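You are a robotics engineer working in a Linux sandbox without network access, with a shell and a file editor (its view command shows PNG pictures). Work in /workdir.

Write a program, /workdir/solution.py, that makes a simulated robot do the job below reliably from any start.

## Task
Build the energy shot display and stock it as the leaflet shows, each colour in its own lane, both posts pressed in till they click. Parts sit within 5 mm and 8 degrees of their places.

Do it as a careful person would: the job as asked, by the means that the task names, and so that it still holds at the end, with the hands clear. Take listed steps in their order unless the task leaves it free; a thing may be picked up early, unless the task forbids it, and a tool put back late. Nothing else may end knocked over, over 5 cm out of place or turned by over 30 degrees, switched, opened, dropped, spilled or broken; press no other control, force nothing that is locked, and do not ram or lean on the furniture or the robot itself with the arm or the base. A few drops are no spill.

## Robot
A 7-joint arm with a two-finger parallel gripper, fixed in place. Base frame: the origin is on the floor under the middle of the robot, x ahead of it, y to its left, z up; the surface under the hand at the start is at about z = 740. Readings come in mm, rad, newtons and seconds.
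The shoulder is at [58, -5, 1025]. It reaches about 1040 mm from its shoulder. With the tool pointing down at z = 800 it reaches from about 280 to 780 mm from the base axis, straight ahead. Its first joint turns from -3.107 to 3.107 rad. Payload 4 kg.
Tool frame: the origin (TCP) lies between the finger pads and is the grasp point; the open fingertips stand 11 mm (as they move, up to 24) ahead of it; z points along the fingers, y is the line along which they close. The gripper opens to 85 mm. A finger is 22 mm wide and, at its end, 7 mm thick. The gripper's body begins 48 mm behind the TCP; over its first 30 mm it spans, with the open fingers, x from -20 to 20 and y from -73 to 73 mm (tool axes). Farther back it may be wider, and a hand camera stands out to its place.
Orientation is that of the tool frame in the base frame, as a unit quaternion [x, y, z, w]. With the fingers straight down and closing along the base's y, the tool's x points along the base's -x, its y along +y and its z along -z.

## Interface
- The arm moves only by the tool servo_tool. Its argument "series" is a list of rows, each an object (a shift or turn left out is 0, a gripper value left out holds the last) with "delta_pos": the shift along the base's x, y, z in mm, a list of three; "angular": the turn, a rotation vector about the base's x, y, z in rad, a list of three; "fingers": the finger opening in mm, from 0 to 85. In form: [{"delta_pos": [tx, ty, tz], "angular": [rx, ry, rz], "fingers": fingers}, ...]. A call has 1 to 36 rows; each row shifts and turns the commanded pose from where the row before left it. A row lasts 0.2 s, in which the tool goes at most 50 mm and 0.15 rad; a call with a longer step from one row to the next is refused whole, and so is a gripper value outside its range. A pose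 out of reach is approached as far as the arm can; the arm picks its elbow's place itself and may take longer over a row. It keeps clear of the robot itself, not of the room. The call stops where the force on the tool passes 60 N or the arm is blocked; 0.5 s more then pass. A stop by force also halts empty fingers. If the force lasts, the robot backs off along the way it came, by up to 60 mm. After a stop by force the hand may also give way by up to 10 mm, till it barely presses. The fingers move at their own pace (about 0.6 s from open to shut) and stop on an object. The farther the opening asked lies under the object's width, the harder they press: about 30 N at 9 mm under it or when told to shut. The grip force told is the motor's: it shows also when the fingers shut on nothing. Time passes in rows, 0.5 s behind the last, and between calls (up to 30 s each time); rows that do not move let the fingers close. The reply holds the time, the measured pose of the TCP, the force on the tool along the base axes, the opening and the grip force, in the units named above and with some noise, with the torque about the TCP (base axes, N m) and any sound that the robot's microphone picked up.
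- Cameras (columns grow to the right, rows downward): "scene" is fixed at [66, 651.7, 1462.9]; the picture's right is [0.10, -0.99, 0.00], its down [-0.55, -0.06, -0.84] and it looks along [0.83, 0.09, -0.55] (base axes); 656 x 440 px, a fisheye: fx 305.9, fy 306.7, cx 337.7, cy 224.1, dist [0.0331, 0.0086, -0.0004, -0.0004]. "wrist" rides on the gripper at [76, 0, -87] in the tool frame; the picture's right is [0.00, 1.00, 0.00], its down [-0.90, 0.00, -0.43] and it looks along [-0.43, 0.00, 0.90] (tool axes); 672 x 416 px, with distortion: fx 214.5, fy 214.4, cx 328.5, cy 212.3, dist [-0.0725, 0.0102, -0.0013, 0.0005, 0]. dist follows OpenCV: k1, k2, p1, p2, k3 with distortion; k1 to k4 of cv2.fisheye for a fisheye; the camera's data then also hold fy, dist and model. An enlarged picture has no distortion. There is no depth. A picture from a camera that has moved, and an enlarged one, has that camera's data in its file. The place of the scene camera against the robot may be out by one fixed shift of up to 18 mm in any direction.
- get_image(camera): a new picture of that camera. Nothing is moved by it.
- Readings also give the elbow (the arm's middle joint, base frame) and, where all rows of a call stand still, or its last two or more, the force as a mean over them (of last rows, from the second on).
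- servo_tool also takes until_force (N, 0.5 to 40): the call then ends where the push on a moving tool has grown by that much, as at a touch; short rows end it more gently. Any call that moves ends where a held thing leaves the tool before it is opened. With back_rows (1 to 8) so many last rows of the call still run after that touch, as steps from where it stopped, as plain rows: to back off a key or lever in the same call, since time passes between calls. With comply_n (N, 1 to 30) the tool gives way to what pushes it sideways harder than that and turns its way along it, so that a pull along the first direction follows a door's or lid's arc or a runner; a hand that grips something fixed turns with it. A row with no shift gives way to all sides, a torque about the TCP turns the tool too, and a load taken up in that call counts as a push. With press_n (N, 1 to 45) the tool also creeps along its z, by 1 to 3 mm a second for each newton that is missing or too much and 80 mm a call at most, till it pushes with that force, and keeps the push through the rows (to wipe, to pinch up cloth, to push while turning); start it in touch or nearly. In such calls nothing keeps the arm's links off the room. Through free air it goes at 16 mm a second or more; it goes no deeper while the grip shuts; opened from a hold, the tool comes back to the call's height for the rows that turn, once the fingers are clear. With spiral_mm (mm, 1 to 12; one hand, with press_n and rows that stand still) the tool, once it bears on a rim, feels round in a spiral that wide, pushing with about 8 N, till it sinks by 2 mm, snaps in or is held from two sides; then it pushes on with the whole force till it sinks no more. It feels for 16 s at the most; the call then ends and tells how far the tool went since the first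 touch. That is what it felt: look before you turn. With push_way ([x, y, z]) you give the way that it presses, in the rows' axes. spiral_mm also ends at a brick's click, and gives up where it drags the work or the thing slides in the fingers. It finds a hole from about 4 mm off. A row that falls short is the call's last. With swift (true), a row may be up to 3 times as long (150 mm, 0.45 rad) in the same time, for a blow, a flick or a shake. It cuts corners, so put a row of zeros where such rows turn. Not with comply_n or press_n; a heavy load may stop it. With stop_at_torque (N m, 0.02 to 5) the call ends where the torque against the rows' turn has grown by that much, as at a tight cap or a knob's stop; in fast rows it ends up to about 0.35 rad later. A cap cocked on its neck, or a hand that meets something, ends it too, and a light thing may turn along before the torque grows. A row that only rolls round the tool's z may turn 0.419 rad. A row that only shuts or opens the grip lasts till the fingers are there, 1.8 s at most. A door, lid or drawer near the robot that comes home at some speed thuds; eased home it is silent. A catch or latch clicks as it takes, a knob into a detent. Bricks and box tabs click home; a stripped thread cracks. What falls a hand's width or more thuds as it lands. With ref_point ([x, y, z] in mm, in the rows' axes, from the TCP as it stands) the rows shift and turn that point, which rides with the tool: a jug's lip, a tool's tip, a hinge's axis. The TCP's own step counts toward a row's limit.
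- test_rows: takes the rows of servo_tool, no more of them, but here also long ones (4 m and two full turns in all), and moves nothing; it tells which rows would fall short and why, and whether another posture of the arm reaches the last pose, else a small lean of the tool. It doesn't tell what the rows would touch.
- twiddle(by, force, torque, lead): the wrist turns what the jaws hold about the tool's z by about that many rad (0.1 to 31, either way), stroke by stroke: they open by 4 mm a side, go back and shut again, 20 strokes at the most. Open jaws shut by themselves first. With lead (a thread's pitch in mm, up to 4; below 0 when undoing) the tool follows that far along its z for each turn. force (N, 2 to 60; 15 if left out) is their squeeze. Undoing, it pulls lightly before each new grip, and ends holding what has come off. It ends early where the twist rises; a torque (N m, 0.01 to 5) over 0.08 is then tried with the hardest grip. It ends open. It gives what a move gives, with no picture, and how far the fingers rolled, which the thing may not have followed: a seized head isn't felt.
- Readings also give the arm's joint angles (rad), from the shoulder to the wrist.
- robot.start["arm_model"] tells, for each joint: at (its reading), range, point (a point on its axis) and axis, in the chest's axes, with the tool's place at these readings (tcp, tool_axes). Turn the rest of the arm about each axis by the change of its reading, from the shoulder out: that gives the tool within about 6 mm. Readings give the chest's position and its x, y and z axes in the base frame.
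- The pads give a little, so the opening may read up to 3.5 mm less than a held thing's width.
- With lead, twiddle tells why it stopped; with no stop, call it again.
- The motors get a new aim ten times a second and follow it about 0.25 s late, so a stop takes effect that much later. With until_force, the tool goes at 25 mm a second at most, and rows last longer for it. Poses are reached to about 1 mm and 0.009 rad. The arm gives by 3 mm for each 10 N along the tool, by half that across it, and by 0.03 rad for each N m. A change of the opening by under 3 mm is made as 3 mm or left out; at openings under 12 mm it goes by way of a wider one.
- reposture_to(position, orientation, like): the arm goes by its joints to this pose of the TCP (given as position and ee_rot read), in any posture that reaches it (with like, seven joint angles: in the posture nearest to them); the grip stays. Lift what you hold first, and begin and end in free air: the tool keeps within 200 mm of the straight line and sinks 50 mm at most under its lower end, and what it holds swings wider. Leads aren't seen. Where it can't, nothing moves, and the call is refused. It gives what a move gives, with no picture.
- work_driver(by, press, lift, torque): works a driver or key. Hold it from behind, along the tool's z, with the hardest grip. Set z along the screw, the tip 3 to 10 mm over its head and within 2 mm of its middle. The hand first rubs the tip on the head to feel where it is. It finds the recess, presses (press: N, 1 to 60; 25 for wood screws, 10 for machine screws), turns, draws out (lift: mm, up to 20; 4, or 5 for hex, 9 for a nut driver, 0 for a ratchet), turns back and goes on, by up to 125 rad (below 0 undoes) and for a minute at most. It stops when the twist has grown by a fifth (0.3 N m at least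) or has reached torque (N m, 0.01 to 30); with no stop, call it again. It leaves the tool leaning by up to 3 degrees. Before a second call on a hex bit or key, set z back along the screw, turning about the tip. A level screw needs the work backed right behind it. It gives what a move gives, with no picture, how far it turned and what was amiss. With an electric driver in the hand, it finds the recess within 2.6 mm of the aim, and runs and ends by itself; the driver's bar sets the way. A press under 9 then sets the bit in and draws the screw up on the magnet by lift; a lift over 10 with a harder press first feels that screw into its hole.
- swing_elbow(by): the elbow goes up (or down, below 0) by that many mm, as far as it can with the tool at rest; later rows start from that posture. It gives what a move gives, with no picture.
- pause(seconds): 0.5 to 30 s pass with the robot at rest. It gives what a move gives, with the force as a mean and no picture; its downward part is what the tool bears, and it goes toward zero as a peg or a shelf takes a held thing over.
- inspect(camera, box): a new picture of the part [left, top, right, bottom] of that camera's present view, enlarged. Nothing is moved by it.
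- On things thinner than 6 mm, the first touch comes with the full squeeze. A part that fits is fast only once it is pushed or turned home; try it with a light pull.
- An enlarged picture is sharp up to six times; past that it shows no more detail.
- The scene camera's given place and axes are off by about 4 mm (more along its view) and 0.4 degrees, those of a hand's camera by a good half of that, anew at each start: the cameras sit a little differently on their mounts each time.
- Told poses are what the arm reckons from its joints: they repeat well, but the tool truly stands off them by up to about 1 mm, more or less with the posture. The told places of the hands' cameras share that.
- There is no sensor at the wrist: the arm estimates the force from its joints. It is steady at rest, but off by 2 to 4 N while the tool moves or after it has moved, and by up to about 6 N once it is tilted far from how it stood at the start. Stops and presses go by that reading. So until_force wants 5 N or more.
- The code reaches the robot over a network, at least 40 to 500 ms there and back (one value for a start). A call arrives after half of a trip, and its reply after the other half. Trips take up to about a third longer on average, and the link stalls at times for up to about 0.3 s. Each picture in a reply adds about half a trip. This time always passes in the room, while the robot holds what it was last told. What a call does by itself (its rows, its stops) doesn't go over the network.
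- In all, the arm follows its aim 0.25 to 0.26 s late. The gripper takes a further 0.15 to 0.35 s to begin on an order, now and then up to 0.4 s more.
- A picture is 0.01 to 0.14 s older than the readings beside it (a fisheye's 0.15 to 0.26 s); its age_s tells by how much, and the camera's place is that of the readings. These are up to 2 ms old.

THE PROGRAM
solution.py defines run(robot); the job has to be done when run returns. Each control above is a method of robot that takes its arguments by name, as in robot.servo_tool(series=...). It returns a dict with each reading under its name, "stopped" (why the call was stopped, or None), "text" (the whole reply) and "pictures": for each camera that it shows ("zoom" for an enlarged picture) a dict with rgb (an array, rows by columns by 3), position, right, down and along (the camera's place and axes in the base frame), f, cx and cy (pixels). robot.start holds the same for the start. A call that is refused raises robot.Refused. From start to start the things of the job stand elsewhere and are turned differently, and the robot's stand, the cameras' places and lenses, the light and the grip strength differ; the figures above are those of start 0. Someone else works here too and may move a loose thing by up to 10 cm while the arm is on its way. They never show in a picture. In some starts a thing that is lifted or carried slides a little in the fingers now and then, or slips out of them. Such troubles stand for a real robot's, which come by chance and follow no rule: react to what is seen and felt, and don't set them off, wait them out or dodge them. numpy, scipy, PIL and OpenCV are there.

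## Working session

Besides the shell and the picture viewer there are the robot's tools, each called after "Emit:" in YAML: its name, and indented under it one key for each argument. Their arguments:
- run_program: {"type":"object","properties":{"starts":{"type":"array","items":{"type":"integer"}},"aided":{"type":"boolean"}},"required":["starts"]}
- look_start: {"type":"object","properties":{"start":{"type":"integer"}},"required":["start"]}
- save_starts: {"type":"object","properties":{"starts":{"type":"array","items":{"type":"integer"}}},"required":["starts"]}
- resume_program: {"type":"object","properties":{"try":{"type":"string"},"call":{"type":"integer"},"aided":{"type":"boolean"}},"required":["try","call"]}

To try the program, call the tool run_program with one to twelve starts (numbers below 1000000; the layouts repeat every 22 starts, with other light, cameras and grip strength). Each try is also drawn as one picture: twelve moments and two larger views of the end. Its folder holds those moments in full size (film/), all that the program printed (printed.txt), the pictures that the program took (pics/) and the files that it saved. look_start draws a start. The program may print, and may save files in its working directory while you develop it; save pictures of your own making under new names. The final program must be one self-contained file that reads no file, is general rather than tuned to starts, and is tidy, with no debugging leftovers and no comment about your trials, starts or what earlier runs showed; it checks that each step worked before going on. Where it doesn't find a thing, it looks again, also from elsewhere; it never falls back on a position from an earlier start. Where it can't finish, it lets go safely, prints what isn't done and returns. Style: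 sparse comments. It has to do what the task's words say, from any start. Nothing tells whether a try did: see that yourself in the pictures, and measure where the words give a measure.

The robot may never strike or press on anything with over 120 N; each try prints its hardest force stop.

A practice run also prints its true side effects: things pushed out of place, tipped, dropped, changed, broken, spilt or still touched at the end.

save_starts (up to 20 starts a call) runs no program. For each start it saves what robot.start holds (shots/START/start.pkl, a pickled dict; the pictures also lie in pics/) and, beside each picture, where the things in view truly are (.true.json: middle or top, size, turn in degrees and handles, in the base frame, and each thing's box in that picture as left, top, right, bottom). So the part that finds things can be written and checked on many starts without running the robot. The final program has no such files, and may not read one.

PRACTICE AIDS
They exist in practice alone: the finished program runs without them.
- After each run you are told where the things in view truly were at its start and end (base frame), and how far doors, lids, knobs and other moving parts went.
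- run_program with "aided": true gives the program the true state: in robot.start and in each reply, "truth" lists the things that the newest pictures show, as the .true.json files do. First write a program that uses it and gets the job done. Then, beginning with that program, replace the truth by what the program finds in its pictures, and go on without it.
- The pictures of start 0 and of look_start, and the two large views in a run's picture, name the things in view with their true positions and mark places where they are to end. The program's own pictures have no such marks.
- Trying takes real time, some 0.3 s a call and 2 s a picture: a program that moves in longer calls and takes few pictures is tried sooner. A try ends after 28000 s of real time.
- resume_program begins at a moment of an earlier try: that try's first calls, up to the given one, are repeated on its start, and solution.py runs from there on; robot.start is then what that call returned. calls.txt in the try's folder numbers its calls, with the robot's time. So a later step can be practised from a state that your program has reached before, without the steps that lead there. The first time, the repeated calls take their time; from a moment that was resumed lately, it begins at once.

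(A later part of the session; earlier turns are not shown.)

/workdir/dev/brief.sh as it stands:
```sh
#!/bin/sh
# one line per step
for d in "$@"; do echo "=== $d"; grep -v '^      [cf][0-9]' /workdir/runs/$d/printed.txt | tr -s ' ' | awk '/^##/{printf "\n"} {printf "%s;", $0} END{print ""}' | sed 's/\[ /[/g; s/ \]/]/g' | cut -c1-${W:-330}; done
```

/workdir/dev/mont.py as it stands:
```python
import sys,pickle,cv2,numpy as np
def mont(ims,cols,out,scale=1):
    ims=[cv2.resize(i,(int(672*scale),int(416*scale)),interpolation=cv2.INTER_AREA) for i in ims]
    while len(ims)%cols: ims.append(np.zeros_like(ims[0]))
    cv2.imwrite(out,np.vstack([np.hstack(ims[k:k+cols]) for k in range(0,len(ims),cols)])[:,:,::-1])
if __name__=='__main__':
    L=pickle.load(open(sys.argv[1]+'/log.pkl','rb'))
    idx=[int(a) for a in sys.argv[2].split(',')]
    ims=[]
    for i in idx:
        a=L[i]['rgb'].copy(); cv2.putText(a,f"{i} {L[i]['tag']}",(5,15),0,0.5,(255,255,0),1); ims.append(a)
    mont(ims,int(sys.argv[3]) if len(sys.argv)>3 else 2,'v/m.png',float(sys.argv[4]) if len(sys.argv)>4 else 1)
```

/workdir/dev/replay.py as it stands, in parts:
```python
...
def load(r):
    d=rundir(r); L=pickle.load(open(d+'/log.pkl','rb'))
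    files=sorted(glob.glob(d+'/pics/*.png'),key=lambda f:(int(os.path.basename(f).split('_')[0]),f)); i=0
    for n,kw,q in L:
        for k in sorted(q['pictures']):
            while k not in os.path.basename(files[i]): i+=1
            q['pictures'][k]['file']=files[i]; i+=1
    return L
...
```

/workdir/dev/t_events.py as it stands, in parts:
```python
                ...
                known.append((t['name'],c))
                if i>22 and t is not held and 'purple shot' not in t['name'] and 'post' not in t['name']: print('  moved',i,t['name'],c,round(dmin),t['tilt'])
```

Emit:
run_program:
  starts: [6,7,8,9,10,13,14,15,17,19]
  aided: true

```text
start 6: the program ran to its end; ended at 820 s after 371 calls; force stops 0; side effects: none; picture: runs/013_start6/film.png
truly, at the start (base frame, mm): display foot middle [646.0, 48.0, 757.0], turned 5.0 degrees; lane divider middle [468.0, 452.0, 776.0], turned -4.0 degrees; lane divider middle [464.0, 403.0, 776.0], turned -4.0 degrees; lane divider middle [460.0, 353.0, 776.0], turned -4.0 degrees; lane divider middle [456.0, 303.0, 776.0], turned -4.0 degrees; yellow panel middle [577.0, 369.0, 789.0], turned -94.0 degrees; header sign middle [308.0, 8.0, 768.0], turned -87.0 degrees; orange price tag middle [318.0, 389.0, 773.0], turned -94.0 degrees; orange shot bottle middle [449.0, 179.0, 790.0], turned 22.0 degrees; orange shot bottle middle [565.0, -199.0, 790.0], turned -37.0 degrees; orange shot bottle middle [532.0, -365.0, 790.0], turned -61.0 degrees; green price tag middle [346.0, 298.0, 773.0], turned -94.0 degrees; green shot bottle middle [731.0, -178.0, 790.0], turned 121.0 degrees; green shot bottle middle [425.0, -24.0, 790.0], turned -124.0 degrees; green shot bottle middle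 [456.0, -415.0, 790.0], turned 6.0 degrees; purple price tag middle [359.0, 474.0, 773.0], turned -94.0 degrees
truly, at the end (base frame, mm): display foot middle [646.0, 48.0, 757.0], turned 5.0 degrees; lane divider middle [766.0, 54.0, 777.0], turned -85.0 degrees; lane divider middle [687.0, 47.0, 777.0], turned -85.0 degrees; lane divider middle [607.0, 40.0, 777.0], turned -85.0 degrees; lane divider middle [527.0, 33.0, 777.0], turned -85.0 degrees; yellow panel middle [640.0, 127.0, 790.0], turned -175.0 degrees; header sign middle [669.0, 86.0, 854.0], turned -177.0 degrees; orange price tag middle [574.0, -49.0, 774.0], turned -175.0 degrees; orange shot bottle middle [567.0, 37.0, 796.0], turned -4.0 degrees; orange shot bottle middle [563.0, 83.0, 796.0], turned 27.0 degrees; orange shot bottle middle [571.0, -9.0, 796.0], turned -56.0 degrees; green price tag middle [654.0, -42.0, 774.0], turned -175.0 degrees; green shot bottle middle [651.0, -2.0, 796.0], turned -159.0 degrees; green shot bottle middle [643.0, 90.0, 796.0], turned 40.0 degrees; purple price tag middle [733.0, -35.0, 774.0], turned -175.0 degrees; purple shot bottle middle [727.0, 51.0, 796.0], turned 88.0 degrees
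                                                                                                                                                                                                                                                                                                                                                                                                                                                                                                                                                                                                                                                                                                                                                                                                                                                                                                                                                                                                                                                                                                                                                                                                                                                                                                                                                                                                                                                                                                                                                                                                                                                                                                                                                                                                                                                                                                                                                                                                                                                                                                                                                                                                                                                                                                                                                                                                                                                                                                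                                                                                                  .

start 7: the program ran to its end; ended at 700 s after 352 calls; force stops 0; side effects: none; picture: runs/013_start7/film.png
truly, at the start (base frame, mm): display foot middle [508.0, 32.0, 760.0], turned 91.0 degrees; lane divider middle [513.0, 421.0, 779.0], turned -12.0 degrees; lane divider middle [502.0, 372.0, 779.0], turned -12.0 degrees; lane divider middle [491.0, 324.0, 779.0], turned -12.0 degrees; lane divider middle [481.0, 275.0, 779.0], turned -12.0 degrees; yellow panel middle [609.0, 323.0, 792.0], turned -102.0 degrees; header sign middle [334.0, -5.0, 771.0], turned -96.0 degrees; orange price tag middle [355.0, 379.0, 776.0], turned -102.0 degrees; orange shot bottle middle [268.0, -125.0, 793.0], turned 100.0 degrees; orange shot bottle middle [381.0, -181.0, 793.0], turned -26.0 degrees; orange shot bottle middle [691.0, -436.0, 793.0], turned -123.0 degrees; green price tag middle [370.0, 286.0, 776.0], turned -102.0 degrees; green shot bottle middle [659.0, -133.0, 793.0], turned -116.0 degrees; green shot bottle middle [501.0, -171.0, 793.0], turned -130.0 degrees; green shot bottle middle [690.0, -354.0, 793.0], turned -106.0 degrees; purple price tag middle [408.0, 458.0, 776.0], turned -102.0 degrees
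truly, at the end (base frame, mm): display foot middle [508.0, 32.0, 760.0], turned 91.0 degrees; lane divider middle [510.0, 153.0, 780.0], turned 1.0 degrees; lane divider middle [512.0, 73.0, 780.0], turned 1.0 degrees; lane divider middle [513.0, -8.0, 780.0], turned 1.0 degrees; lane divider middle [515.0, -88.0, 780.0], turned 1.0 degrees; yellow panel middle [428.0, 31.0, 793.0], turned -89.0 degrees; header sign middle [420.0, 31.0, 912.0], turned -89.0 degrees; orange price tag middle [600.0, -46.0, 777.0], turned -89.0 degrees; orange shot bottle middle [268.0, -125.0, 793.0], turned 100.0 degrees; orange shot bottle middle [468.0, -49.0, 799.0], turned -40.0 degrees; orange shot bottle middle [560.0, -47.0, 799.0], turned -152.0 degrees; green price tag middle [598.0, 34.0, 777.0], turned -89.0 degrees; green shot bottle middle [465.0, 31.0, 799.0], turned -131.0 degrees; green shot bottle middle [512.0, 33.0, 799.0], turned -39.0 degrees; green shot bottle middle [558.0, 33.0, 799.0], turned -46.0 degrees; purple price tag middle [597.0, 114.0, 777.0], turned -89.0 degrees
                                                                                                                                                                                                                                                                                                                                                                                                                                                                                                                                                                                                                                                                                                                                                                                                                                                                                                                                                                                                                                                                                                                                                                                                                                                                                                                                                 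                                                                                                                                                                                                                                                                                                                                                                                                                                                                                                                                                                                                                                                                                                                                                                                                                                                                                                                                                                                                                                                                                                                                                                                                                                                 .

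start 8: the program ran to its end; ended at 550 s after 240 calls; force stops 0; side effects: none; picture: runs/013_start8/film.png
truly, at the start (base frame, mm): display foot middle [347.0, 443.0, 762.0], turned -40.0 degrees; lane divider middle [22.0, 741.0, 781.0], turned 52.0 degrees; lane divider middle [62.0, 710.0, 781.0], turned 52.0 degrees; lane divider middle [101.0, 679.0, 781.0], turned 52.0 degrees; lane divider middle [140.0, 648.0, 781.0], turned 52.0 degrees; yellow panel middle [152.0, 784.0, 794.0], turned -38.0 degrees; header sign middle [186.0, 351.0, 773.0], turned -54.0 degrees; orange price tag middle [-9.0, 580.0, 778.0], turned -38.0 degrees; orange shot bottle middle [568.0, 373.0, 795.0], turned 116.0 degrees; orange shot bottle middle [580.0, 272.0, 795.0], turned -21.0 degrees; orange shot bottle middle [590.0, 591.0, 795.0], turned -23.0 degrees; green price tag middle [82.0, 553.0, 778.0], turned -38.0 degrees; green shot bottle middle [428.0, 173.0, 795.0], turned -79.0 degrees; green shot bottle middle [579.0, 175.0, 795.0], turned 166.0 degrees; green shot bottle middle [726.0, 365.0, 795.0], turned -178.0 degrees; purple price tag middle [-56.0, 662.0, 778.0], turned -38.0 degrees
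truly, at the end (base frame, mm): display foot middle [347.0, 443.0, 762.0], turned -40.0 degrees; lane divider middle [437.0, 364.0, 782.0], turned 50.0 degrees; lane divider middle [375.0, 415.0, 782.0], turned 50.0 degrees; lane divider middle [316.0, 468.0, 794.0], turned 50.0 degrees; lane divider middle [253.0, 517.0, 782.0], turned 50.0 degrees; yellow panel middle [397.0, 503.0, 795.0], turned 140.0 degrees; header sign middle [186.0, 351.0, 773.0], turned -54.0 degrees; orange price tag middle [-9.0, 580.0, 778.0], turned -38.0 degrees; orange shot bottle middle [313.0, 527.0, 801.0], turned 92.0 degrees; orange shot bottle middle [283.0, 491.0, 801.0], turned 60.0 degrees; orange shot bottle middle [254.0, 456.0, 801.0], turned -17.0 degrees; green price tag middle [82.0, 553.0, 778.0], turned -38.0 degrees; green shot bottle middle [344.0, 441.0, 801.0], turned 16.0 degrees; green shot bottle middle [374.0, 476.0, 801.0], turned -113.0 degrees; green shot bottle middle [725.0, 366.0, 795.0], turned -178.0 degrees; purple price tag middle [-56.0, 662.0, 778.0], turned -38.0 degrees
                                                                                                                                                                                                                                                                                                                                                                                                                                                                                                                                                                                                                                                                                                                                                                                                                                                                                                                                                                                                                                                                                                                                                                                                                                                                                                                                         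                                                                                                                                                                                                                                                                                                                                                                                                                                                                                                                                                                                                                                                                                                                                                                                                                                                                                                                                                                                                                                                                                                                                                                                                                                                         .

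start 9: the program ran to its end; ended at 793 s after 371 calls; force stops 0; side effects: none; picture: runs/013_start9/film.png
truly, at the start (base frame, mm): display foot middle [395.0, 395.0, 753.0], turned -51.0 degrees; lane divider middle [162.0, 723.0, 772.0], turned 32.0 degrees; lane divider middle [188.0, 681.0, 772.0], turned 32.0 degrees; lane divider middle [214.0, 638.0, 772.0], turned 32.0 degrees; lane divider middle [241.0, 595.0, 772.0], turned 32.0 degrees; yellow panel middle [299.0, 720.0, 785.0], turned -58.0 degrees; header sign middle [342.0, 200.0, 764.0], turned 129.0 degrees; orange price tag middle [78.0, 583.0, 769.0], turned -58.0 degrees; orange shot bottle middle [559.0, 130.0, 786.0], turned -105.0 degrees; orange shot bottle middle [583.0, 44.0, 786.0], turned -111.0 degrees; orange shot bottle middle [614.0, 227.0, 786.0], turned -34.0 degrees; green price tag middle [154.0, 527.0, 769.0], turned -58.0 degrees; green shot bottle middle [743.0, 271.0, 786.0], turned 179.0 degrees; green shot bottle middle [552.0, -61.0, 786.0], turned 41.0 degrees; green shot bottle middle [502.0, 520.0, 786.0], turned -39.0 degrees; purple price tag middle [61.0, 677.0, 769.0], turned -58.0 degrees
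truly, at the end (base frame, mm): display foot middle [395.0, 395.0, 753.0], turned -51.0 degrees; lane divider middle [467.0, 299.0, 773.0], turned 39.0 degrees; lane divider middle [417.0, 362.0, 773.0], turned 39.0 degrees; lane divider middle [367.0, 424.0, 773.0], turned 39.0 degrees; lane divider middle [317.0, 487.0, 773.0], turned 39.0 degrees; yellow panel middle [456.0, 443.0, 786.0], turned 129.0 degrees; header sign middle [464.0, 450.0, 905.0], turned -51.0 degrees; orange price tag middle [274.0, 401.0, 770.0], turned 129.0 degrees; orange shot bottle middle [342.0, 455.0, 792.0], turned 68.0 degrees; orange shot bottle middle [378.0, 483.0, 792.0], turned -118.0 degrees; orange shot bottle middle [306.0, 427.0, 792.0], turned 35.0 degrees; green price tag middle [325.0, 339.0, 770.0], turned 129.0 degrees; green shot bottle middle [356.0, 364.0, 792.0], turned -126.0 degrees; green shot bottle middle [392.0, 393.0, 792.0], turned 155.0 degrees; green shot bottle middle [427.0, 422.0, 792.0], turned -15.0 degrees; purple price tag middle [374.0, 276.0, 770.0], turned 129.0 degrees
                                                                                                                                                                                                                                                                                                                                                                                                                                                                                                                                                                                                                                                                                                                                                                                                                                                                                                                                                                                                                                                                                                                                                                                                                                                                                                                                      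                                                                                                                                                                                                                                                                                                                                                                                                                                                                                                                                                                                                                                                                                                                                                                                                                                                                                                                                                                                                                                                                                                                                                                                                                                                            .

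start 10: the program ran to its end; ended at 815 s after 367 calls; force stops 0; side effects: none; picture: runs/013_start10/film.png
truly, at the start (base frame, mm): display foot middle [406.0, 397.0, 747.0], turned -44.0 degrees; lane divider middle [158.0, 694.0, 766.0], turned 30.0 degrees; lane divider middle [183.0, 651.0, 766.0], turned 30.0 degrees; lane divider middle [209.0, 608.0, 766.0], turned 30.0 degrees; lane divider middle [234.0, 565.0, 766.0], turned 30.0 degrees; yellow panel middle [295.0, 688.0, 779.0], turned -60.0 degrees; header sign middle [284.0, 219.0, 758.0], turned -49.0 degrees; orange price tag middle [71.0, 556.0, 763.0], turned -60.0 degrees; orange shot bottle middle [814.0, 331.0, 780.0], turned -159.0 degrees; orange shot bottle middle [598.0, -16.0, 780.0], turned -141.0 degrees; orange shot bottle middle [714.0, 210.0, 780.0], turned 157.0 degrees; green price tag middle [146.0, 498.0, 763.0], turned -60.0 degrees; green shot bottle middle [521.0, 222.0, 780.0], turned -165.0 degrees; green shot bottle middle [432.0, 82.0, 780.0], turned 164.0 degrees; green shot bottle middle [712.0, -61.0, 780.0], turned 150.0 degrees; purple price tag middle [57.0, 650.0, 763.0], turned -60.0 degrees
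truly, at the end (base frame, mm): display foot middle [406.0, 397.0, 747.0], turned -44.0 degrees; lane divider middle [490.0, 311.0, 767.0], turned -134.0 degrees; lane divider middle [433.0, 366.0, 767.0], turned 46.0 degrees; lane divider middle [375.0, 422.0, 767.0], turned 46.0 degrees; lane divider middle [317.0, 478.0, 767.0], turned 46.0 degrees; yellow panel middle [460.0, 453.0, 780.0], turned 136.0 degrees; header sign middle [468.0, 461.0, 899.0], turned -44.0 degrees; orange price tag middle [286.0, 387.0, 764.0], turned 136.0 degrees; orange shot bottle middle [314.0, 417.0, 786.0], turned -127.0 degrees; orange shot bottle middle [346.0, 450.0, 786.0], turned -35.0 degrees; orange shot bottle middle [378.0, 483.0, 786.0], turned 143.0 degrees; green price tag middle [343.0, 332.0, 764.0], turned 136.0 degrees; green shot bottle middle [436.0, 427.0, 786.0], turned -119.0 degrees; green shot bottle middle [404.0, 394.0, 786.0], turned -45.0 degrees; green shot bottle middle [371.0, 361.0, 786.0], turned -119.0 degrees; purple price tag middle [401.0, 276.0, 764.0], turned 136.0 degrees
                                                                                                                                                                                                                                                                                                                                                                                                                                                                                                                                                                                                                                                                                                                                                                                                                                                                                                                                                                                                                                                                                                                                                                                                                                                                                                                                 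                                                                                                                                                                                                                                                                                                                                                                                                                                                                                                                                                                                                                                                                                                                                                                                                                                                                                                                                                                                                                                                                                                                                                                                                                                                                 .

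start 13: the program ran to its end; ended at 804 s after 368 calls; force stops 0; side effects: none; picture: runs/013_start13/film.png
truly, at the start (base frame, mm): display foot middle [513.0, 131.0, 761.0], turned 172.0 degrees; lane divider middle [480.0, 567.0, 780.0], turned -9.0 degrees; lane divider middle [472.0, 518.0, 780.0], turned -9.0 degrees; lane divider middle [464.0, 469.0, 780.0], turned -9.0 degrees; lane divider middle [456.0, 419.0, 780.0], turned -9.0 degrees; yellow panel middle [581.0, 475.0, 793.0], turned -99.0 degrees; header sign middle [301.0, 139.0, 772.0], turned -91.0 degrees; orange price tag middle [325.0, 517.0, 777.0], turned -99.0 degrees; orange shot bottle middle [383.0, -170.0, 794.0], turned -135.0 degrees; orange shot bottle middle [563.0, -391.0, 794.0], turned 8.0 degrees; orange shot bottle middle [654.0, -127.0, 794.0], turned -38.0 degrees; green price tag middle [345.0, 424.0, 777.0], turned -99.0 degrees; green shot bottle middle [522.0, -205.0, 794.0], turned 171.0 degrees; green shot bottle middle [538.0, -61.0, 794.0], turned 96.0 degrees; green shot bottle middle [741.0, -341.0, 794.0], turned 18.0 degrees; purple price tag middle [373.0, 598.0, 777.0], turned -99.0 degrees
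truly, at the end (base frame, mm): display foot middle [513.0, 131.0, 761.0], turned 172.0 degrees; lane divider middle [395.0, 151.0, 781.0], turned -98.0 degrees; lane divider middle [473.0, 141.0, 781.0], turned 82.0 degrees; lane divider middle [553.0, 129.0, 781.0], turned 82.0 degrees; lane divider middle [632.0, 119.0, 781.0], turned 82.0 degrees; yellow panel middle [503.0, 52.0, 794.0], turned -8.0 degrees; header sign middle [502.0, 44.0, 913.0], turned 172.0 degrees; orange price tag middle [604.0, 210.0, 778.0], turned -8.0 degrees; orange shot bottle middle [593.0, 124.0, 800.0], turned -112.0 degrees; orange shot bottle middle [599.0, 170.0, 800.0], turned 90.0 degrees; orange shot bottle middle [587.0, 78.0, 800.0], turned 14.0 degrees; green price tag middle [525.0, 220.0, 778.0], turned -8.0 degrees; green shot bottle middle [507.0, 90.0, 800.0], turned 163.0 degrees; green shot bottle middle [514.0, 135.0, 800.0], turned 148.0 degrees; green shot bottle middle [520.0, 181.0, 800.0], turned 100.0 degrees; purple price tag middle [445.0, 231.0, 778.0], turned -8.0 degrees
                                                                                                                                                                                                                                                                                                                                                                                                                                                                                                                                                                                                                                                                                                                                                                                                                                                                                                                                                                                                                                                                                                                                                                                                                                                                                                                                              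                                                                                                                                                                                                                                                                                                                                                                                                                                                                                                                                                                                                                                                                                                                                                                                                                                                                                                                                                                                                                                                                                                                                                                                                                                                    .

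start 14: the program ran to its end; ended at 808 s after 366 calls; force stops 0; side effects: none; picture: runs/013_start14/film.png
truly, at the start (base frame, mm): display foot middle [386.0, 433.0, 747.0], turned 30.0 degrees; lane divider middle [51.0, 696.0, 766.0], turned 59.0 degrees; lane divider middle [94.0, 670.0, 766.0], turned 59.0 degrees; lane divider middle [137.0, 644.0, 766.0], turned 59.0 degrees; lane divider middle [179.0, 618.0, 766.0], turned 59.0 degrees; yellow panel middle [175.0, 755.0, 779.0], turned -31.0 degrees; header sign middle [177.0, 297.0, 758.0], turned -40.0 degrees; orange price tag middle [40.0, 533.0, 763.0], turned -31.0 degrees; orange shot bottle middle [652.0, 416.0, 780.0], turned -172.0 degrees; orange shot bottle middle [615.0, 37.0, 780.0], turned -18.0 degrees; orange shot bottle middle [710.0, 71.0, 780.0], turned 135.0 degrees; green price tag middle [133.0, 517.0, 763.0], turned -31.0 degrees; green shot bottle middle [572.0, 300.0, 780.0], turned -1.0 degrees; green shot bottle middle [706.0, 364.0, 780.0], turned 23.0 degrees; green shot bottle middle [353.0, 192.0, 780.0], turned 95.0 degrees; purple price tag middle [-17.0, 609.0, 763.0], turned -31.0 degrees
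truly, at the end (base frame, mm): display foot middle [386.0, 433.0, 747.0], turned 30.0 degrees; lane divider middle [492.0, 489.0, 767.0], turned 120.0 degrees; lane divider middle [422.0, 450.0, 767.0], turned 120.0 degrees; lane divider middle [353.0, 410.0, 767.0], turned 120.0 degrees; lane divider middle [284.0, 370.0, 767.0], turned 120.0 degrees; yellow panel middle [347.0, 500.0, 780.0], turned -150.0 degrees; header sign middle [342.0, 510.0, 900.0], turned -150.0 degrees; orange price tag middle [362.0, 315.0, 764.0], turned -150.0 degrees; orange shot bottle middle [341.0, 350.0, 786.0], turned -82.0 degrees; orange shot bottle middle [318.0, 390.0, 786.0], turned 12.0 degrees; orange shot bottle middle [295.0, 429.0, 786.0], turned -150.0 degrees; green price tag middle [431.0, 355.0, 764.0], turned -150.0 degrees; green shot bottle middle [365.0, 469.0, 786.0], turned 60.0 degrees; green shot bottle middle [411.0, 390.0, 786.0], turned 144.0 degrees; green shot bottle middle [388.0, 429.0, 786.0], turned 94.0 degrees; purple price tag middle [500.0, 395.0, 764.0], turned -150.0 degrees
                                                                                                                                                                                                                                                                                                                                                                                                                                                                                                                                                                                                                                                                                                                                                                                                                                                                                                                                                                                                                                                                                                                                                                                                                                                                                                                                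                                                                                                                                                                                                                                                                                                                                                                                                                                                                                                                                                                                                                                                                                                                                                                                                                                                                                                                                                                                                                                                                                                                                                                                                                                                                  .

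start 15: the program ran to its end; ended at 597 s after 302 calls; force stops 0; side effects: none; picture: runs/013_start15/film.png
truly, at the start (base frame, mm): display foot middle [504.0, 26.0, 750.0], turned -2.0 degrees; lane divider middle [466.0, 386.0, 769.0], turned 1.0 degrees; lane divider middle [468.0, 336.0, 769.0], turned 1.0 degrees; lane divider middle [469.0, 286.0, 769.0], turned 1.0 degrees; lane divider middle [470.0, 236.0, 769.0], turned 1.0 degrees; yellow panel middle [583.0, 313.0, 782.0], turned -89.0 degrees; header sign middle [319.0, -24.0, 761.0], turned -88.0 degrees; orange price tag middle [323.0, 308.0, 766.0], turned -89.0 degrees; orange shot bottle middle [353.0, -454.0, 783.0], turned 111.0 degrees; orange shot bottle middle [435.0, -146.0, 783.0], turned 158.0 degrees; orange shot bottle middle [581.0, -217.0, 783.0], turned -84.0 degrees; green price tag middle [360.0, 220.0, 766.0], turned -89.0 degrees; green shot bottle middle [302.0, -369.0, 783.0], turned -65.0 degrees; green shot bottle middle [408.0, -335.0, 783.0], turned -120.0 degrees; green shot bottle middle [743.0, -370.0, 783.0], turned -92.0 degrees; purple price tag middle [356.0, 396.0, 766.0], turned -89.0 degrees
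truly, at the end (base frame, mm): display foot middle [504.0, 26.0, 750.0], turned -2.0 degrees; lane divider middle [466.0, 386.0, 769.0], turned 1.0 degrees; lane divider middle [468.0, 336.0, 769.0], turned 1.0 degrees; lane divider middle [464.0, 23.0, 770.0], turned 88.0 degrees; lane divider middle [384.0, 26.0, 770.0], turned 88.0 degrees; yellow panel middle [583.0, 313.0, 782.0], turned -89.0 degrees; header sign middle [507.0, 113.0, 903.0], turned -2.0 degrees; orange price tag middle [323.0, 308.0, 766.0], turned -89.0 degrees; orange shot bottle middle [425.0, 70.0, 789.0], turned -145.0 degrees; orange shot bottle middle [423.0, 24.0, 789.0], turned 171.0 degrees; orange shot bottle middle [423.0, -21.0, 789.0], turned -101.0 degrees; green price tag middle [501.0, -65.0, 767.0], turned 178.0 degrees; green shot bottle middle [504.0, 22.0, 789.0], turned -7.0 degrees; green shot bottle middle [506.0, 67.0, 789.0], turned -17.0 degrees; green shot bottle middle [502.0, -24.0, 789.0], turned -3.0 degrees; purple price tag middle [356.0, 396.0, 766.0], turned -89.0 degrees
                                                                                                                                                                                                                                                                                                                                                                                                                                                                                                                                                                                                                                                                                                                                                                                                                                                                                                                                                                                                                                                                                                                                                                                                                                                                                                                                                 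                                                                                                                                                                                                                                                                                                                                                                                                                                                                                                                                                                                                                                                                                                                                                                                                                                                                                                                                                                                                                                                                                                                                                                                                                                                 .

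start 17: the program ran to its end; ended at 407 s after 186 calls; force stops 0; side effects: none; picture: runs/013_start17/film.png
truly, at the start (base frame, mm): display foot middle [412.0, 510.0, 763.0], turned 34.0 degrees; lane divider middle [53.0, 727.0, 782.0], turned 44.0 degrees; lane divider middle [88.0, 691.0, 782.0], turned 44.0 degrees; lane divider middle [122.0, 655.0, 782.0], turned 44.0 degrees; lane divider middle [157.0, 619.0, 782.0], turned 44.0 degrees; yellow panel middle [188.0, 753.0, 795.0], turned -46.0 degrees; header sign middle [225.0, 348.0, 774.0], turned -21.0 degrees; orange price tag middle [1.0, 573.0, 779.0], turned -46.0 degrees; orange shot bottle middle [486.0, 134.0, 796.0], turned -100.0 degrees; orange shot bottle middle [555.0, 63.0, 796.0], turned -134.0 degrees; orange shot bottle middle [471.0, 275.0, 796.0], turned -116.0 degrees; green price tag middle [87.0, 534.0, 779.0], turned -46.0 degrees; green shot bottle middle [668.0, 484.0, 796.0], turned 98.0 degrees; green shot bottle middle [543.0, 308.0, 796.0], turned -86.0 degrees; green shot bottle middle [684.0, 375.0, 796.0], turned 4.0 degrees; purple price tag middle [-35.0, 661.0, 779.0], turned -46.0 degrees
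truly, at the end (base frame, mm): display foot middle [412.0, 510.0, 763.0], turned 34.0 degrees; lane divider middle [514.0, 574.0, 783.0], turned 124.0 degrees; lane divider middle [447.0, 530.0, 783.0], turned 124.0 degrees; lane divider middle [381.0, 485.0, 783.0], turned 124.0 degrees; lane divider middle [315.0, 440.0, 783.0], turned 124.0 degrees; yellow panel middle [369.0, 575.0, 796.0], turned -146.0 degrees; header sign middle [225.0, 348.0, 774.0], turned -21.0 degrees; orange price tag middle [1.0, 573.0, 779.0], turned -46.0 degrees; orange shot bottle middle [348.0, 463.0, 802.0], turned -66.0 degrees; orange shot bottle middle [322.0, 501.0, 802.0], turned -67.0 degrees; green price tag middle [87.0, 534.0, 779.0], turned -46.0 degrees; green shot bottle middle [668.0, 484.0, 796.0], turned 98.0 degrees; green shot bottle middle [415.0, 507.0, 802.0], turned -81.0 degrees; green shot bottle middle [492.0, 342.0, 766.0], turned -41.0 degrees; purple price tag middle [-35.0, 661.0, 779.0], turned -46.0 degrees; purple shot bottle middle [435.0, 88.0, 796.0], turned -178.0 degrees
                                                                                                                                                                                                                                                                                                                                                                                                                                                                                                                                                                                                                                                                                                                                                                                                                                                                                                                                                                                                                                                                                                                                                                                                                                                                                                                                      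                                                                                                                                                                                                                                                                                                                                                                                                                                                                                                                                                                                                                                                                                                                                                                                                                                                                                                                                                                                                                                                                                                                                                                                                                                                            .

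start 19: the program ran to its end; ended at 815 s after 369 calls; force stops 0; side effects: none; picture: runs/013_start19/film.png
truly, at the start (base frame, mm): display foot middle [283.0, 489.0, 760.0], turned -139.0 degrees; lane divider middle [79.0, 765.0, 779.0], turned 33.0 degrees; lane divider middle [106.0, 723.0, 779.0], turned 33.0 degrees; lane divider middle [134.0, 682.0, 779.0], turned 33.0 degrees; lane divider middle [161.0, 640.0, 779.0], turned 33.0 degrees; yellow panel middle [216.0, 766.0, 792.0], turned -57.0 degrees; header sign middle [123.0, 363.0, 771.0], turned -50.0 degrees; orange price tag middle [-1.0, 623.0, 776.0], turned -57.0 degrees; orange shot bottle middle [580.0, 307.0, 793.0], turned -89.0 degrees; orange shot bottle middle [518.0, 548.0, 793.0], turned -97.0 degrees; orange shot bottle middle [523.0, 52.0, 793.0], turned -131.0 degrees; green price tag middle [76.0, 569.0, 776.0], turned -57.0 degrees; green shot bottle middle [487.0, 327.0, 793.0], turned -140.0 degrees; green shot bottle middle [424.0, 209.0, 793.0], turned 116.0 degrees; green shot bottle middle [321.0, 131.0, 793.0], turned -67.0 degrees; purple price tag middle [-20.0, 716.0, 776.0], turned -57.0 degrees
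truly, at the end (base frame, mm): display foot middle [283.0, 489.0, 760.0], turned -139.0 degrees; lane divider middle [190.0, 414.0, 780.0], turned 131.0 degrees; lane divider middle [250.0, 466.0, 780.0], turned 131.0 degrees; lane divider middle [311.0, 519.0, 780.0], turned 131.0 degrees; lane divider middle [371.0, 571.0, 780.0], turned 131.0 degrees; yellow panel middle [335.0, 429.0, 794.0], turned 41.0 degrees; header sign middle [342.0, 423.0, 913.0], turned -139.0 degrees; orange price tag middle [284.0, 610.0, 777.0], turned 41.0 degrees; orange shot bottle middle [371.0, 510.0, 799.0], turned -33.0 degrees; orange shot bottle middle [310.0, 580.0, 799.0], turned -160.0 degrees; orange shot bottle middle [340.0, 545.0, 799.0], turned -89.0 degrees; green price tag middle [224.0, 557.0, 777.0], turned 41.0 degrees; green shot bottle middle [250.0, 527.0, 799.0], turned -99.0 degrees; green shot bottle middle [310.0, 457.0, 799.0], turned 143.0 degrees; green shot bottle middle [280.0, 492.0, 799.0], turned -56.0 degrees; purple price tag middle [163.0, 504.0, 777.0], turned 41.0 degrees
                                                                                                                                                                                                                                                                                                                                                                                                                                                                                                                                                                                                                                                                                                                                                                                                                                                                                                                                                                                                                                                                                                                                                                                                                                                                                                                                   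                                                                                                                                                                                                                                                                                                                                                                                                                                                                                                                                                                                                                                                                                                                                                                                                                                                                                                                                                                                                                                                                                                                                                                                                                                                               .
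```

```bash
cd /workdir/dev && python3 t_events.py 013; W=260 ./brief.sh 013_start6 013_start7 013_start8 013_start15 013_start17 013_start9 013_start10 013_start13 013_start14 013_start19| grep -E "===|TROUB|LOST|spiral|rror"
```

```text
013_start10
  moved 39 yellow panel [460. 453. 780.] 41 0
  moved 56 lane divider [317. 478. 767.] 40 0
  moved 73 lane divider [375. 422. 767.] 40 0
  moved 90 lane divider [433. 366. 767.] 41 0
  moved 107 lane divider [490. 311. 767.] 40 0
  moved 124 orange shot bottle [346. 450. 786.] 40 0
  moved 141 green shot bottle [404. 394. 786.] 40 0
  moved 175 orange shot bottle [378. 483. 786.] 40 0
  moved 192 green shot bottle [436. 427. 786.] 41 0
  moved 226 orange shot bottle [314. 417. 786.] 41 0
  moved 243 green shot bottle [371. 361. 786.] 40 0
  moved 277 orange price tag [286. 387. 764.] 41 0
  moved 294 green price tag [343. 332. 764.] 40 0
  moved 311 purple price tag [401. 276. 764.] 40 0
  moved 367 header sign [468. 461. 899.] 34 0
013_start13
  moved 39 yellow panel [503.  54. 794.] 40 0
  moved 56 lane divider [632. 119. 781.] 40 0
  moved 73 lane divider [553. 129. 781.] 39 0
  moved 90 lane divider [473. 141. 781.] 40 0
  moved 107 lane divider [395. 151. 781.] 40 0
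  moved 124 orange shot bottle [593. 124. 800.] 40 0
  moved 141 green shot bottle [514. 135. 800.] 40 0
  moved 175 orange shot bottle [587.  78. 800.] 40 0
  moved 192 green shot bottle [507.  90. 800.] 40 0
  moved 226 orange shot bottle [599. 170. 800.] 40 0
  moved 243 green shot bottle [520. 181. 800.] 40 0
  moved 277 orange price tag [604. 210. 778.] 40 0
  moved 294 green price tag [525. 220. 778.] 39 0
  moved 311 purple price tag [445. 231. 778.] 39 0
  moved 368 header sign [502.  44. 913.] 34 0
013_start14
  moved 39 yellow panel [347. 500. 780.] 41 0
  moved 56 lane divider [284. 370. 767.] 40 0
  moved 73 lane divider [353. 410. 767.] 40 0
  moved 90 lane divider [422. 450. 767.] 40 0
  moved 107 lane divider [492. 489. 767.] 40 0
  moved 124 orange shot bottle [318. 390. 786.] 41 0
  moved 141 green shot bottle [388. 429. 786.] 40 0
  moved 175 orange shot bottle [295. 429. 786.] 41 0
  moved 192 green shot bottle [365. 469. 786.] 41 0
  moved 226 orange shot bottle [341. 350. 786.] 41 0
  moved 243 green shot bottle [411. 390. 786.] 41 0
  moved 277 orange price tag [362. 315. 765.] 40 1
  moved 294 green price tag [431. 355. 764.] 41 0
  moved 311 purple price tag [500. 395. 764.] 40 0
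  moved 366 header sign [342. 510. 900.] 34 0
013_start15
  moved 43 lane divider [384.  26. 770.] 41 0
  moved 60 lane divider [464.  23. 770.] 41 0
  moved 84 orange shot bottle [423.  24. 789.] 40 0
  moved 101 green shot bottle [504.  22. 789.] 40 0
  moved 135 orange shot bottle [425.  70. 789.] 40 0
  moved 152 green shot bottle [506.  67. 789.] 40 0
  moved 186 orange shot bottle [423. -21. 789.] 41 0
  moved 203 green shot bottle [502. -24. 789.] 40 0
  moved 241 green price tag [501. -65. 767.] 40 0
  moved 302 header sign [507. 113. 903.] 34 0
013_start17
  slide 33 yellow panel [-0.2  0.6  2.2] 3
  slide 34 yellow panel [0. 0. 0.] 3
  moved 41 yellow panel [369. 575. 796.] 38 0
  moved 58 lane divider [315. 440. 783.] 41 0
  slide 67 lane divider [-0.5 -0.7  5.5] 0
  moved 76 lane divider [381. 485. 783.] 35 0
  moved 93 lane divider [447. 530. 783.] 40 0
  moved 110 lane divider [514. 574. 783.] 40 0
  moved 127 orange shot bottle [348. 463. 802.] 40 0
  moved 144 green shot bottle [415. 507. 802.] 40 0
  moved 178 orange shot bottle [322. 501. 802.] 41 0
  heard 186 thud
013_start19
  moved 39 yellow panel [334. 431. 793.] 40 0
  moved 56 lane divider [371. 571. 780.] 41 0
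  moved 73 lane divider [311. 519. 780.] 40 0
  moved 90 lane divider [250. 466. 780.] 40 0
  moved 107 lane divider [189. 414. 780.] 41 0
  moved 124 orange shot bottle [340. 545. 799.] 40 0
  moved 141 green shot bottle [280. 492. 799.] 40 0
  moved 175 orange shot bottle [371. 510. 799.] 41 0
  moved 192 green shot bottle [310. 457. 799.] 40 0
  moved 226 orange shot bottle [310. 580. 799.] 40 0
  moved 243 green shot bottle [250. 527. 799.] 40 0
  moved 277 orange price tag [284. 610. 778.] 39 0
  moved 294 green price tag [224. 557. 777.] 40 0
  moved 311 purple price tag [163. 504. 777.] 40 0
  moved 369 header sign [342. 423. 913.] 34 0
013_start6
  moved 39 yellow panel [640. 125. 790.] 40 0
  moved 56 lane divider [527.  33. 777.] 40 0
  moved 73 lane divider [607.  40. 777.] 40 0
  moved 90 lane divider [687.  47. 777.] 40 0
  slide 99 lane divider [-0.2 -0.9 -0.8] 2
  moved 107 lane divider [766.  54. 777.] 40 0
  moved 124 orange shot bottle [567.  36. 796.] 40 0
  moved 141 green shot bottle [647.  44. 796.] 39 0
  moved 175 orange shot bottle [563.  83. 796.] 40 0
  moved 192 green shot bottle [643.  90. 796.] 40 0
  moved 226 orange shot bottle [571.  -9. 796.] 40 0
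  moved 243 green shot bottle [651.  -2. 796.] 40 0
  moved 278 orange price tag [574. -49. 774.] 40 0
  moved 295 green price tag [654. -42. 774.] 39 0
  moved 312 purple price tag [733. -35. 774.] 40 0
  moved 371 header sign [669.  86. 854.] 91 90
013_start7
  moved 39 yellow panel [428.  31. 793.] 40 3
  moved 56 lane divider [515. -88. 780.] 40 0
  moved 73 lane divider [513.  -8. 780.] 40 0
  moved 90 lane divider [512.  73. 780.] 40 0
  moved 107 lane divider [510. 153. 780.] 40 0
  moved 126 green shot bottle [512.  33. 799.] 40 0
  moved 160 orange shot bottle [468. -49. 799.] 40 0
  moved 177 green shot bottle [465.  31. 799.] 40 0
  moved 211 orange shot bottle [560. -47. 799.] 40 0
  moved 228 green shot bottle [558.  33. 799.] 40 0
  moved 262 orange price tag [600. -46. 777.] 40 0
  moved 279 green price tag [598.  34. 777.] 40 0
  moved 296 purple price tag [597. 114. 777.] 40 0
  moved 352 header sign [420.  31. 912.] 35 0
013_start8
  slide 31 yellow panel [-1.8  0.   0.1] 0
  moved 39 yellow panel [396. 503. 796.] 40 0
  moved 56 lane divider [252. 517. 782.] 40 0
  slide 74 lane divider [ 1.   0.2 -0.2] 8
  slide 88 lane divider [-0.6  0.8  2.6] 1
  moved 96 lane divider [375. 415. 782.] 38 0
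  moved 113 lane divider [437. 364. 782.] 40 0
  moved 130 orange shot bottle [283. 491. 801.] 41 0
  moved 147 green shot bottle [344. 441. 801.] 41 0
  moved 181 orange shot bottle [313. 527. 801.] 40 0
  moved 198 green shot bottle [374. 476. 801.] 41 0
  moved 232 orange shot bottle [254. 456. 801.] 41 0
013_start9
  moved 40 yellow panel [456. 443. 786.] 40 0
  moved 57 lane divider [317. 487. 773.] 40 0
  moved 74 lane divider [367. 424. 773.] 40 0
  moved 91 lane divider [417. 361. 773.] 42 0
  moved 108 lane divider [467. 299. 773.] 40 0
  moved 125 orange shot bottle [342. 455. 792.] 40 0
  moved 142 green shot bottle [392. 392. 792.] 40 0
  moved 176 orange shot bottle [378. 483. 792.] 41 0
  moved 193 green shot bottle [427. 422. 792.] 40 0
  moved 227 orange shot bottle [306. 427. 792.] 40 0
  moved 244 green shot bottle [356. 364. 792.] 40 0
  moved 278 orange price tag [274. 401. 770.] 40 1
  moved 295 green price tag [325. 338. 770.] 40 0
  moved 312 purple price tag [374. 276. 770.] 40 0
  slide 365 header sign [-0.7  1.9 -0.6] 0
  moved 371 header sign [464. 450. 905.] 35 0
=== 013_start6
## red header [0. 88.]; held [0.25 -0. -0.16]; watch [-0.14 -0.12 0.09] 0.99; down [-0.83 -0.77 -0.9] True; down [-0.53 -0.35 -0.86] True; spiral [17.87 -7.25 -0.78] True; seen [-0.16 1.51 -3.17] 0.28;cpu 57 clock None; .;
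=== 013_start7
## orange bottle [-80. -4.]; TROUBLE it isn't where it was;
=== 013_start8
## white divider [-40. -4.]; held [0.53 -0. 0.44]; watch [0.56 0.67 0.] 0.93; down [2.79 -0.2 11.26] True; down [2.09 0.02 10.06] True; down [3.58 0.01 7.06] True; down [5.16 0.04 6.28] True; spiral [4.36 0.81 2.93] False; seen [0.15 -0.74 0.09] 0.9;
## green bottle [0. -50.]; held [-0.31 -0. 0.79]; TROUBLE stopped in row 5: the held thing left the tool; the commanded pose is now the measured one;not done: stopped in row 5: the held thing left the tool; the commanded pose is now the measured one;cpu 54 clo
=== 013_start15
## yellow panel [0. 77.5]; TROUBLE the arm doesn't get there;
## white divider [40. -4.]; TROUBLE the arm doesn't get there;
## white divider [120. -4.]; TROUBLE the arm doesn't get there;
## orange tag [-80. -90.]; TROUBLE the arm doesn't get there;
## purple tag [80. -90.]; TROUBLE the arm doesn't get there;
=== 013_start17
## green bottle [0. 42.]; held [0.14 0. 0.24]; TROUBLE stopped in row 10: the held thing left the tool; the commanded pose is now the measured one;not done: stopped in row 10: the held thing left the tool; the commanded pose is now the measured one;cpu 44 cloc
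=== 013_start9
=== 013_start10
=== 013_start13
=== 013_start14
=== 013_start19
```

```bash
cd /workdir/dev && sed -i "s/if i>22 and t is not held/if i>22 and t is not held and np.linalg.norm((c-P)[:2])>0 and not (np.linalg.norm((c-P)[:2])<70 and 30<dmin<43 and c[2]<P[2])/" t_events.py; cat > raw.sh <<'E'
#!/bin/sh
# raw.sh RUNDIR first last : log lines of these calls
awk -v a=$2 -v b=$3 '{if(match($0,/ c[0-9]+ /)) c=substr($0,RSTART+2,RLENGTH-3)+0} c>=a&&c<=b' /workdir/runs/$1/printed.txt | sed 's/{"joints[^}]*}//; s/"joints allow[^]]*]//; s/the commanded.*//' | tr -s ' ' | cut -c1-${W:-190}
E
chmod +x raw.sh; W=330 ./raw.sh 013_start15 21 27; python3 - <<'E'
import replay
L=replay.load('013:15')
for i in (21,23,24): print(L[i][2]['text'][:900]); print(L[i][2]['joint angles'])
L=replay.load('013:17'); print(L[186][2]['text'][:700])
E
./raw.sh 013_start17 183 186; ./raw.sh 013_start7 108 110; ./raw.sh 013_start6 326 371 | grep -v "servo"
```

```text
 c21 50s servo 17 [466.4, -154.6, 1071.6] F [-0.1, -0.9, 0.3] g 85.2 0.1 
 rack [(np.float64(0.89), 0.86)]
 header [(np.float64(1.09), 0.93)]
 bottle [(np.float64(0.91), 0.91), (np.float64(0.88), 0.81), (np.float64(0.82), 0.81)]
 bottle [(np.float64(0.86), 0.83), (np.float64(0.83), 0.86), (np.float64(0.79), 0.79)]
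 bottle [(np.float64(0.83), 0.78), (np.float64(0.83), 0.84), (np.float64(0.81), 0.84)]
 stand [(np.float64(0.97), 0.87)]
## yellow panel [ 0. 77.5]
 c23 83s servo 33 [562.2, 267.1, 895.6] F [0.1, -2.2, -0.6] g 24.9 0.1 {'out of reach, approached as far as the arm can': 'row 28 (row 28: joint 1 at its end (1 is at the shoulder); short by 28.0 mm and 0.122 rad)'}
 c24 84s servo 11 [563.2, 267.1, 896.4] F [-1.3, -0.5, 0.1] g 24.9 0.1 {'out of reach, approached as far as the arm can': 'row 1 (row 1: joint 1 at its end (1 is at the shoulder); short by 8.0 mm and 0.035 rad)'}
 c25 85s servo 11 [564.3, 267.2, 896.1] F [1.2, -1.6, 0.4] g 24.9 0.0 {'out of reach, approached as far as the arm can': 'row 1 (row 1: joint 1 at its end (1 is at the shoulder); short by 8.0 mm and 0.035 rad)'}
 TROUBLE the arm doesn't get there
## white divider [-120. -4.]
 c26 89s servo 17 [458.0, 191.6, 858.2] F [1.5, 0.2, -0.4] g 24.9 0.1 
 c27 91s servo 7 [469.2, 235.4, 842.9] F [0.7, -0.8, -0.3] g 24.9 0.1 
clock: 49.5
position: [466.4, -154.6, 1071.6]
ee_rot: [-0.56, 0.81, -0.097, -0.143]
force: [-0.1, -0.9, 0.3]
mean force: [0.13, -1.08, 0.47]
moment: [0.03, -0.21, -0.03]
finger_gap: 85.2
finger_force: 0.1
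joint angles: [2.34, -0.469, 2.15, 1.447, 0.684, 1.625, -2.14]
elbow: [200.1, -122.1, 1403.1]
joints allow a turn about the tool's z of: [1.047, -5.585]
chest position: [0.1, 0.0, 1024.7]
chest axes: [[1.0, 0.0, 0.0], [0.0, 1.0, 0.0], [0.0, 0.0, 1.0]]
[2.34, -0.469, 2.15, 1.447, 0.684, 1.625, -2.14]
clock: 83.0
position: [562.2, 267.1, 895.6]
ee_rot: [0.811, 0.585, -0.005, 0.013]
force: [0.1, -2.2, -0.6]
moment: [0.22, -0.19, -0.04]
finger_gap: 24.9
finger_force: 0.1
joint angles: [3.063, -1.204, 1.621, 1.285, 1.223, 1.649, 0.044]
elbow: [449.9, -19.0, 1181.0]
out of reach, approached as far as the arm can: row 28 (row 28: joint 1 at its end (1 is at the shoulder); short by 28.0 mm and 0.122 rad)
joints allow a turn about the tool's z of: [2.967, -2.967]
chest position: [0.1, 0.0, 1024.7]
chest axes: [[1.0, 0.0, 0.0], [0.0, 1.0, 0.0], [0.0, 0.0, 1.0]]
[3.063, -1.204, 1.621, 1.285, 1.223, 1.649, 0.044]
clock: 83.9
position: [563.2, 267.1, 896.4]
ee_rot: [0.811, 0.584, -0.003, 0.013]
force: [-1.3, -0.5, 0.1]
moment: [-0.03, -0.41, 0.0]
finger_gap: 24.9
finger_force: 0.1
joint angles: [3.063, -1.189, 1.649, 1.283, 1.201, 1.628, 0.052]
elbow: [447.9, -18.0, 1188.0]
out of reach, approached as far as the arm can: row 1 (row 1: joint 1 at its end (1 is at the shoulder); short by 8.0 mm and 0.035 rad)
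joints allow a turn about the tool's z of: [2.967, -2.967]
chest position: [0.1, 0.0, 1024.7]
chest axes: [[1.0, 0.0, 0.0], [0.0, 1.0, 0.0], [0.0, 0.0, 1.0]]
[3.063, -1.189, 1.649, 1.283, 1.201, 1.628, 0.052]
clock: 407.2
position: [470.9, 399.4, 955.1]
ee_rot: [0.861, 0.498, 0.085, -0.048]
force: [-1.5, -0.2, 1.8]
moment: [-0.16, -0.23, -0.18]
finger_gap: 23.2
finger_force: 0.1
joint angles: [0.314, 0.691, -0.771, 1.382, 0.504, 1.066, -0.077]
elbow: [313.9, 75.0, 1352.1]
joints allow a turn about the tool's z of: [4.014, -3.491]
chest position: [0.1, 0.0, 1024.6]
chest axes: [[1.0, -0.0001, 0.0001], [0.0001, 1.0, -0.0001], [-0.0001, 0.0001, 1.0]]
heard: thud
stopped in row 10: the held thing left the tool; the commanded pose is now the measured one
 c183 403s servo 3 [684.1, 376.9, 824.7] F [-0.7, -1.1, 1.4] g 31.9 34.7 
 held [0.14 0. 0.24]
 c184 404s servo 5 [684.1, 376.4, 854.8] F [-0.5, -1.5, 0.3] g 31.9 33.7 
 c186 407s servo 18 [470.9, 399.4, 955.1] F [-1.5, -0.2, 1.8] g 23.2 0.1 stopped in row 10: the held thing left the tool {'heard': 'thud'}
 TROUBLE stopped in row 10: the held thing left the tool; 
not done: stopped in row 10: the held thing left the tool; 
cpu 44 clock 407.2
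 .
 c108 240s servo 15 [256.7, -122.3, 884.7] F [-0.8, 1.7, -0.2] g 49.9 0.0 
 f48 c109 orange bottle n 278 sup 0.37 [-5.55 4. 0. ] [0. 0. 0.03] sd [0.28 0.17 0. ]
 TROUBLE it isn't where it was
## green bottle [ 0. -4.]
 c110 244s servo 11 [502.7, -170.1, 885.5] F [-0.7, 1.0, 1.3] g 49.9 0.0 
 down [ 0.5 0.05 -20.9 ] True
 press 16 [ 1.85 0.27 -22.3 ] snap
 f116 c331 grey post n 260 sup 0.95 [-1.17 -0.43 0.09] [-0. 0.62 -0.01] sd [0.69 0.11 1.31]
 seen [-1.17 -0.43 0.09] 0.95
## grey post [118. 88.]
 f117 c333 wood stand n 344 sup 0.77 [0.46 0.01 0. ] [ 0. 0. -1.14] sd [0.26 0.38 0. ]
 f118 c333 grey post n 260 sup 0.84 [ 0.14 -0.06 0. ] [0. 0. 0.01] sd [0.29 0.18 0. ]
 held [-0.22 -0. -0.73]
 f119 c340 black foot n 164 sup 0.51 [0.21 1. 0. ] [ 0. 0. -0.04] sd [0.45 0.61 0. ]
 f120 c343 black foot n 141 sup 0.53 [-0.34 -0.55 0. ] [ 0. 0. -0.06] sd [0.36 0.17 0. ]
 f121 c343 grey post n 133 sup 0.62 [-0.2 -0.04 0. ] [ 0. -0.28 0. ] sd [0.85 0.1 0. ]
 watch [-0.72 0.04 -0.04] 0.62
 down [ 1.28 -0.13 -20.84] False
 press 16 [ 5.23 0.01 -21.34] None
 press 26 [ 6.1 -0.16 -25.98] snap
 f122 c351 grey post n 258 sup 0.84 [-2.06 -0.31 1.5 ] [-0.08 1.23 0.03] sd [0.55 0.1 1.21]
 seen [-2.06 -0.31 1.5 ] 0.84
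## red header [ 0. 88.]
 f123 c353 red header n 182 sup 0.99 [-1.67 0.9 0. ] [ 0. 0. -0.16] sd [0.38 0.36 0. ]
 held [ 0.25 -0. -0.16]
 f124 c360 black foot n 75 sup 0.91 [1.53 0.88 0. ] [0. 0. 0.07] sd [0.82 1.04 0. ]
 f125 c363 black foot n 77 sup 0.92 [0.03 0.09 0. ] [0. 0. 0.01] sd [0.68 0.67 0. ]
 f126 c363 red header n 118 sup 0.99 [-0.02 0.12 0. ] [ 0. -0.18 0. ] sd [0.62 0.11 0. ]
 watch [-0.14 -0.12 0.09] 0.99
 down [-0.83 -0.77 -0.9 ] True
 down [-0.53 -0.35 -0.86] True
 spiral [17.87 -7.25 -0.78] True
 f127 c371 red header n 133 sup 0.28 [-0.16 1.51 -3.17] [-1.73 0.06 0.24] sd [0.87 0.74 2.35]
 seen [-0.16 1.51 -3.17] 0.28
cpu 57 clock None
 .
```

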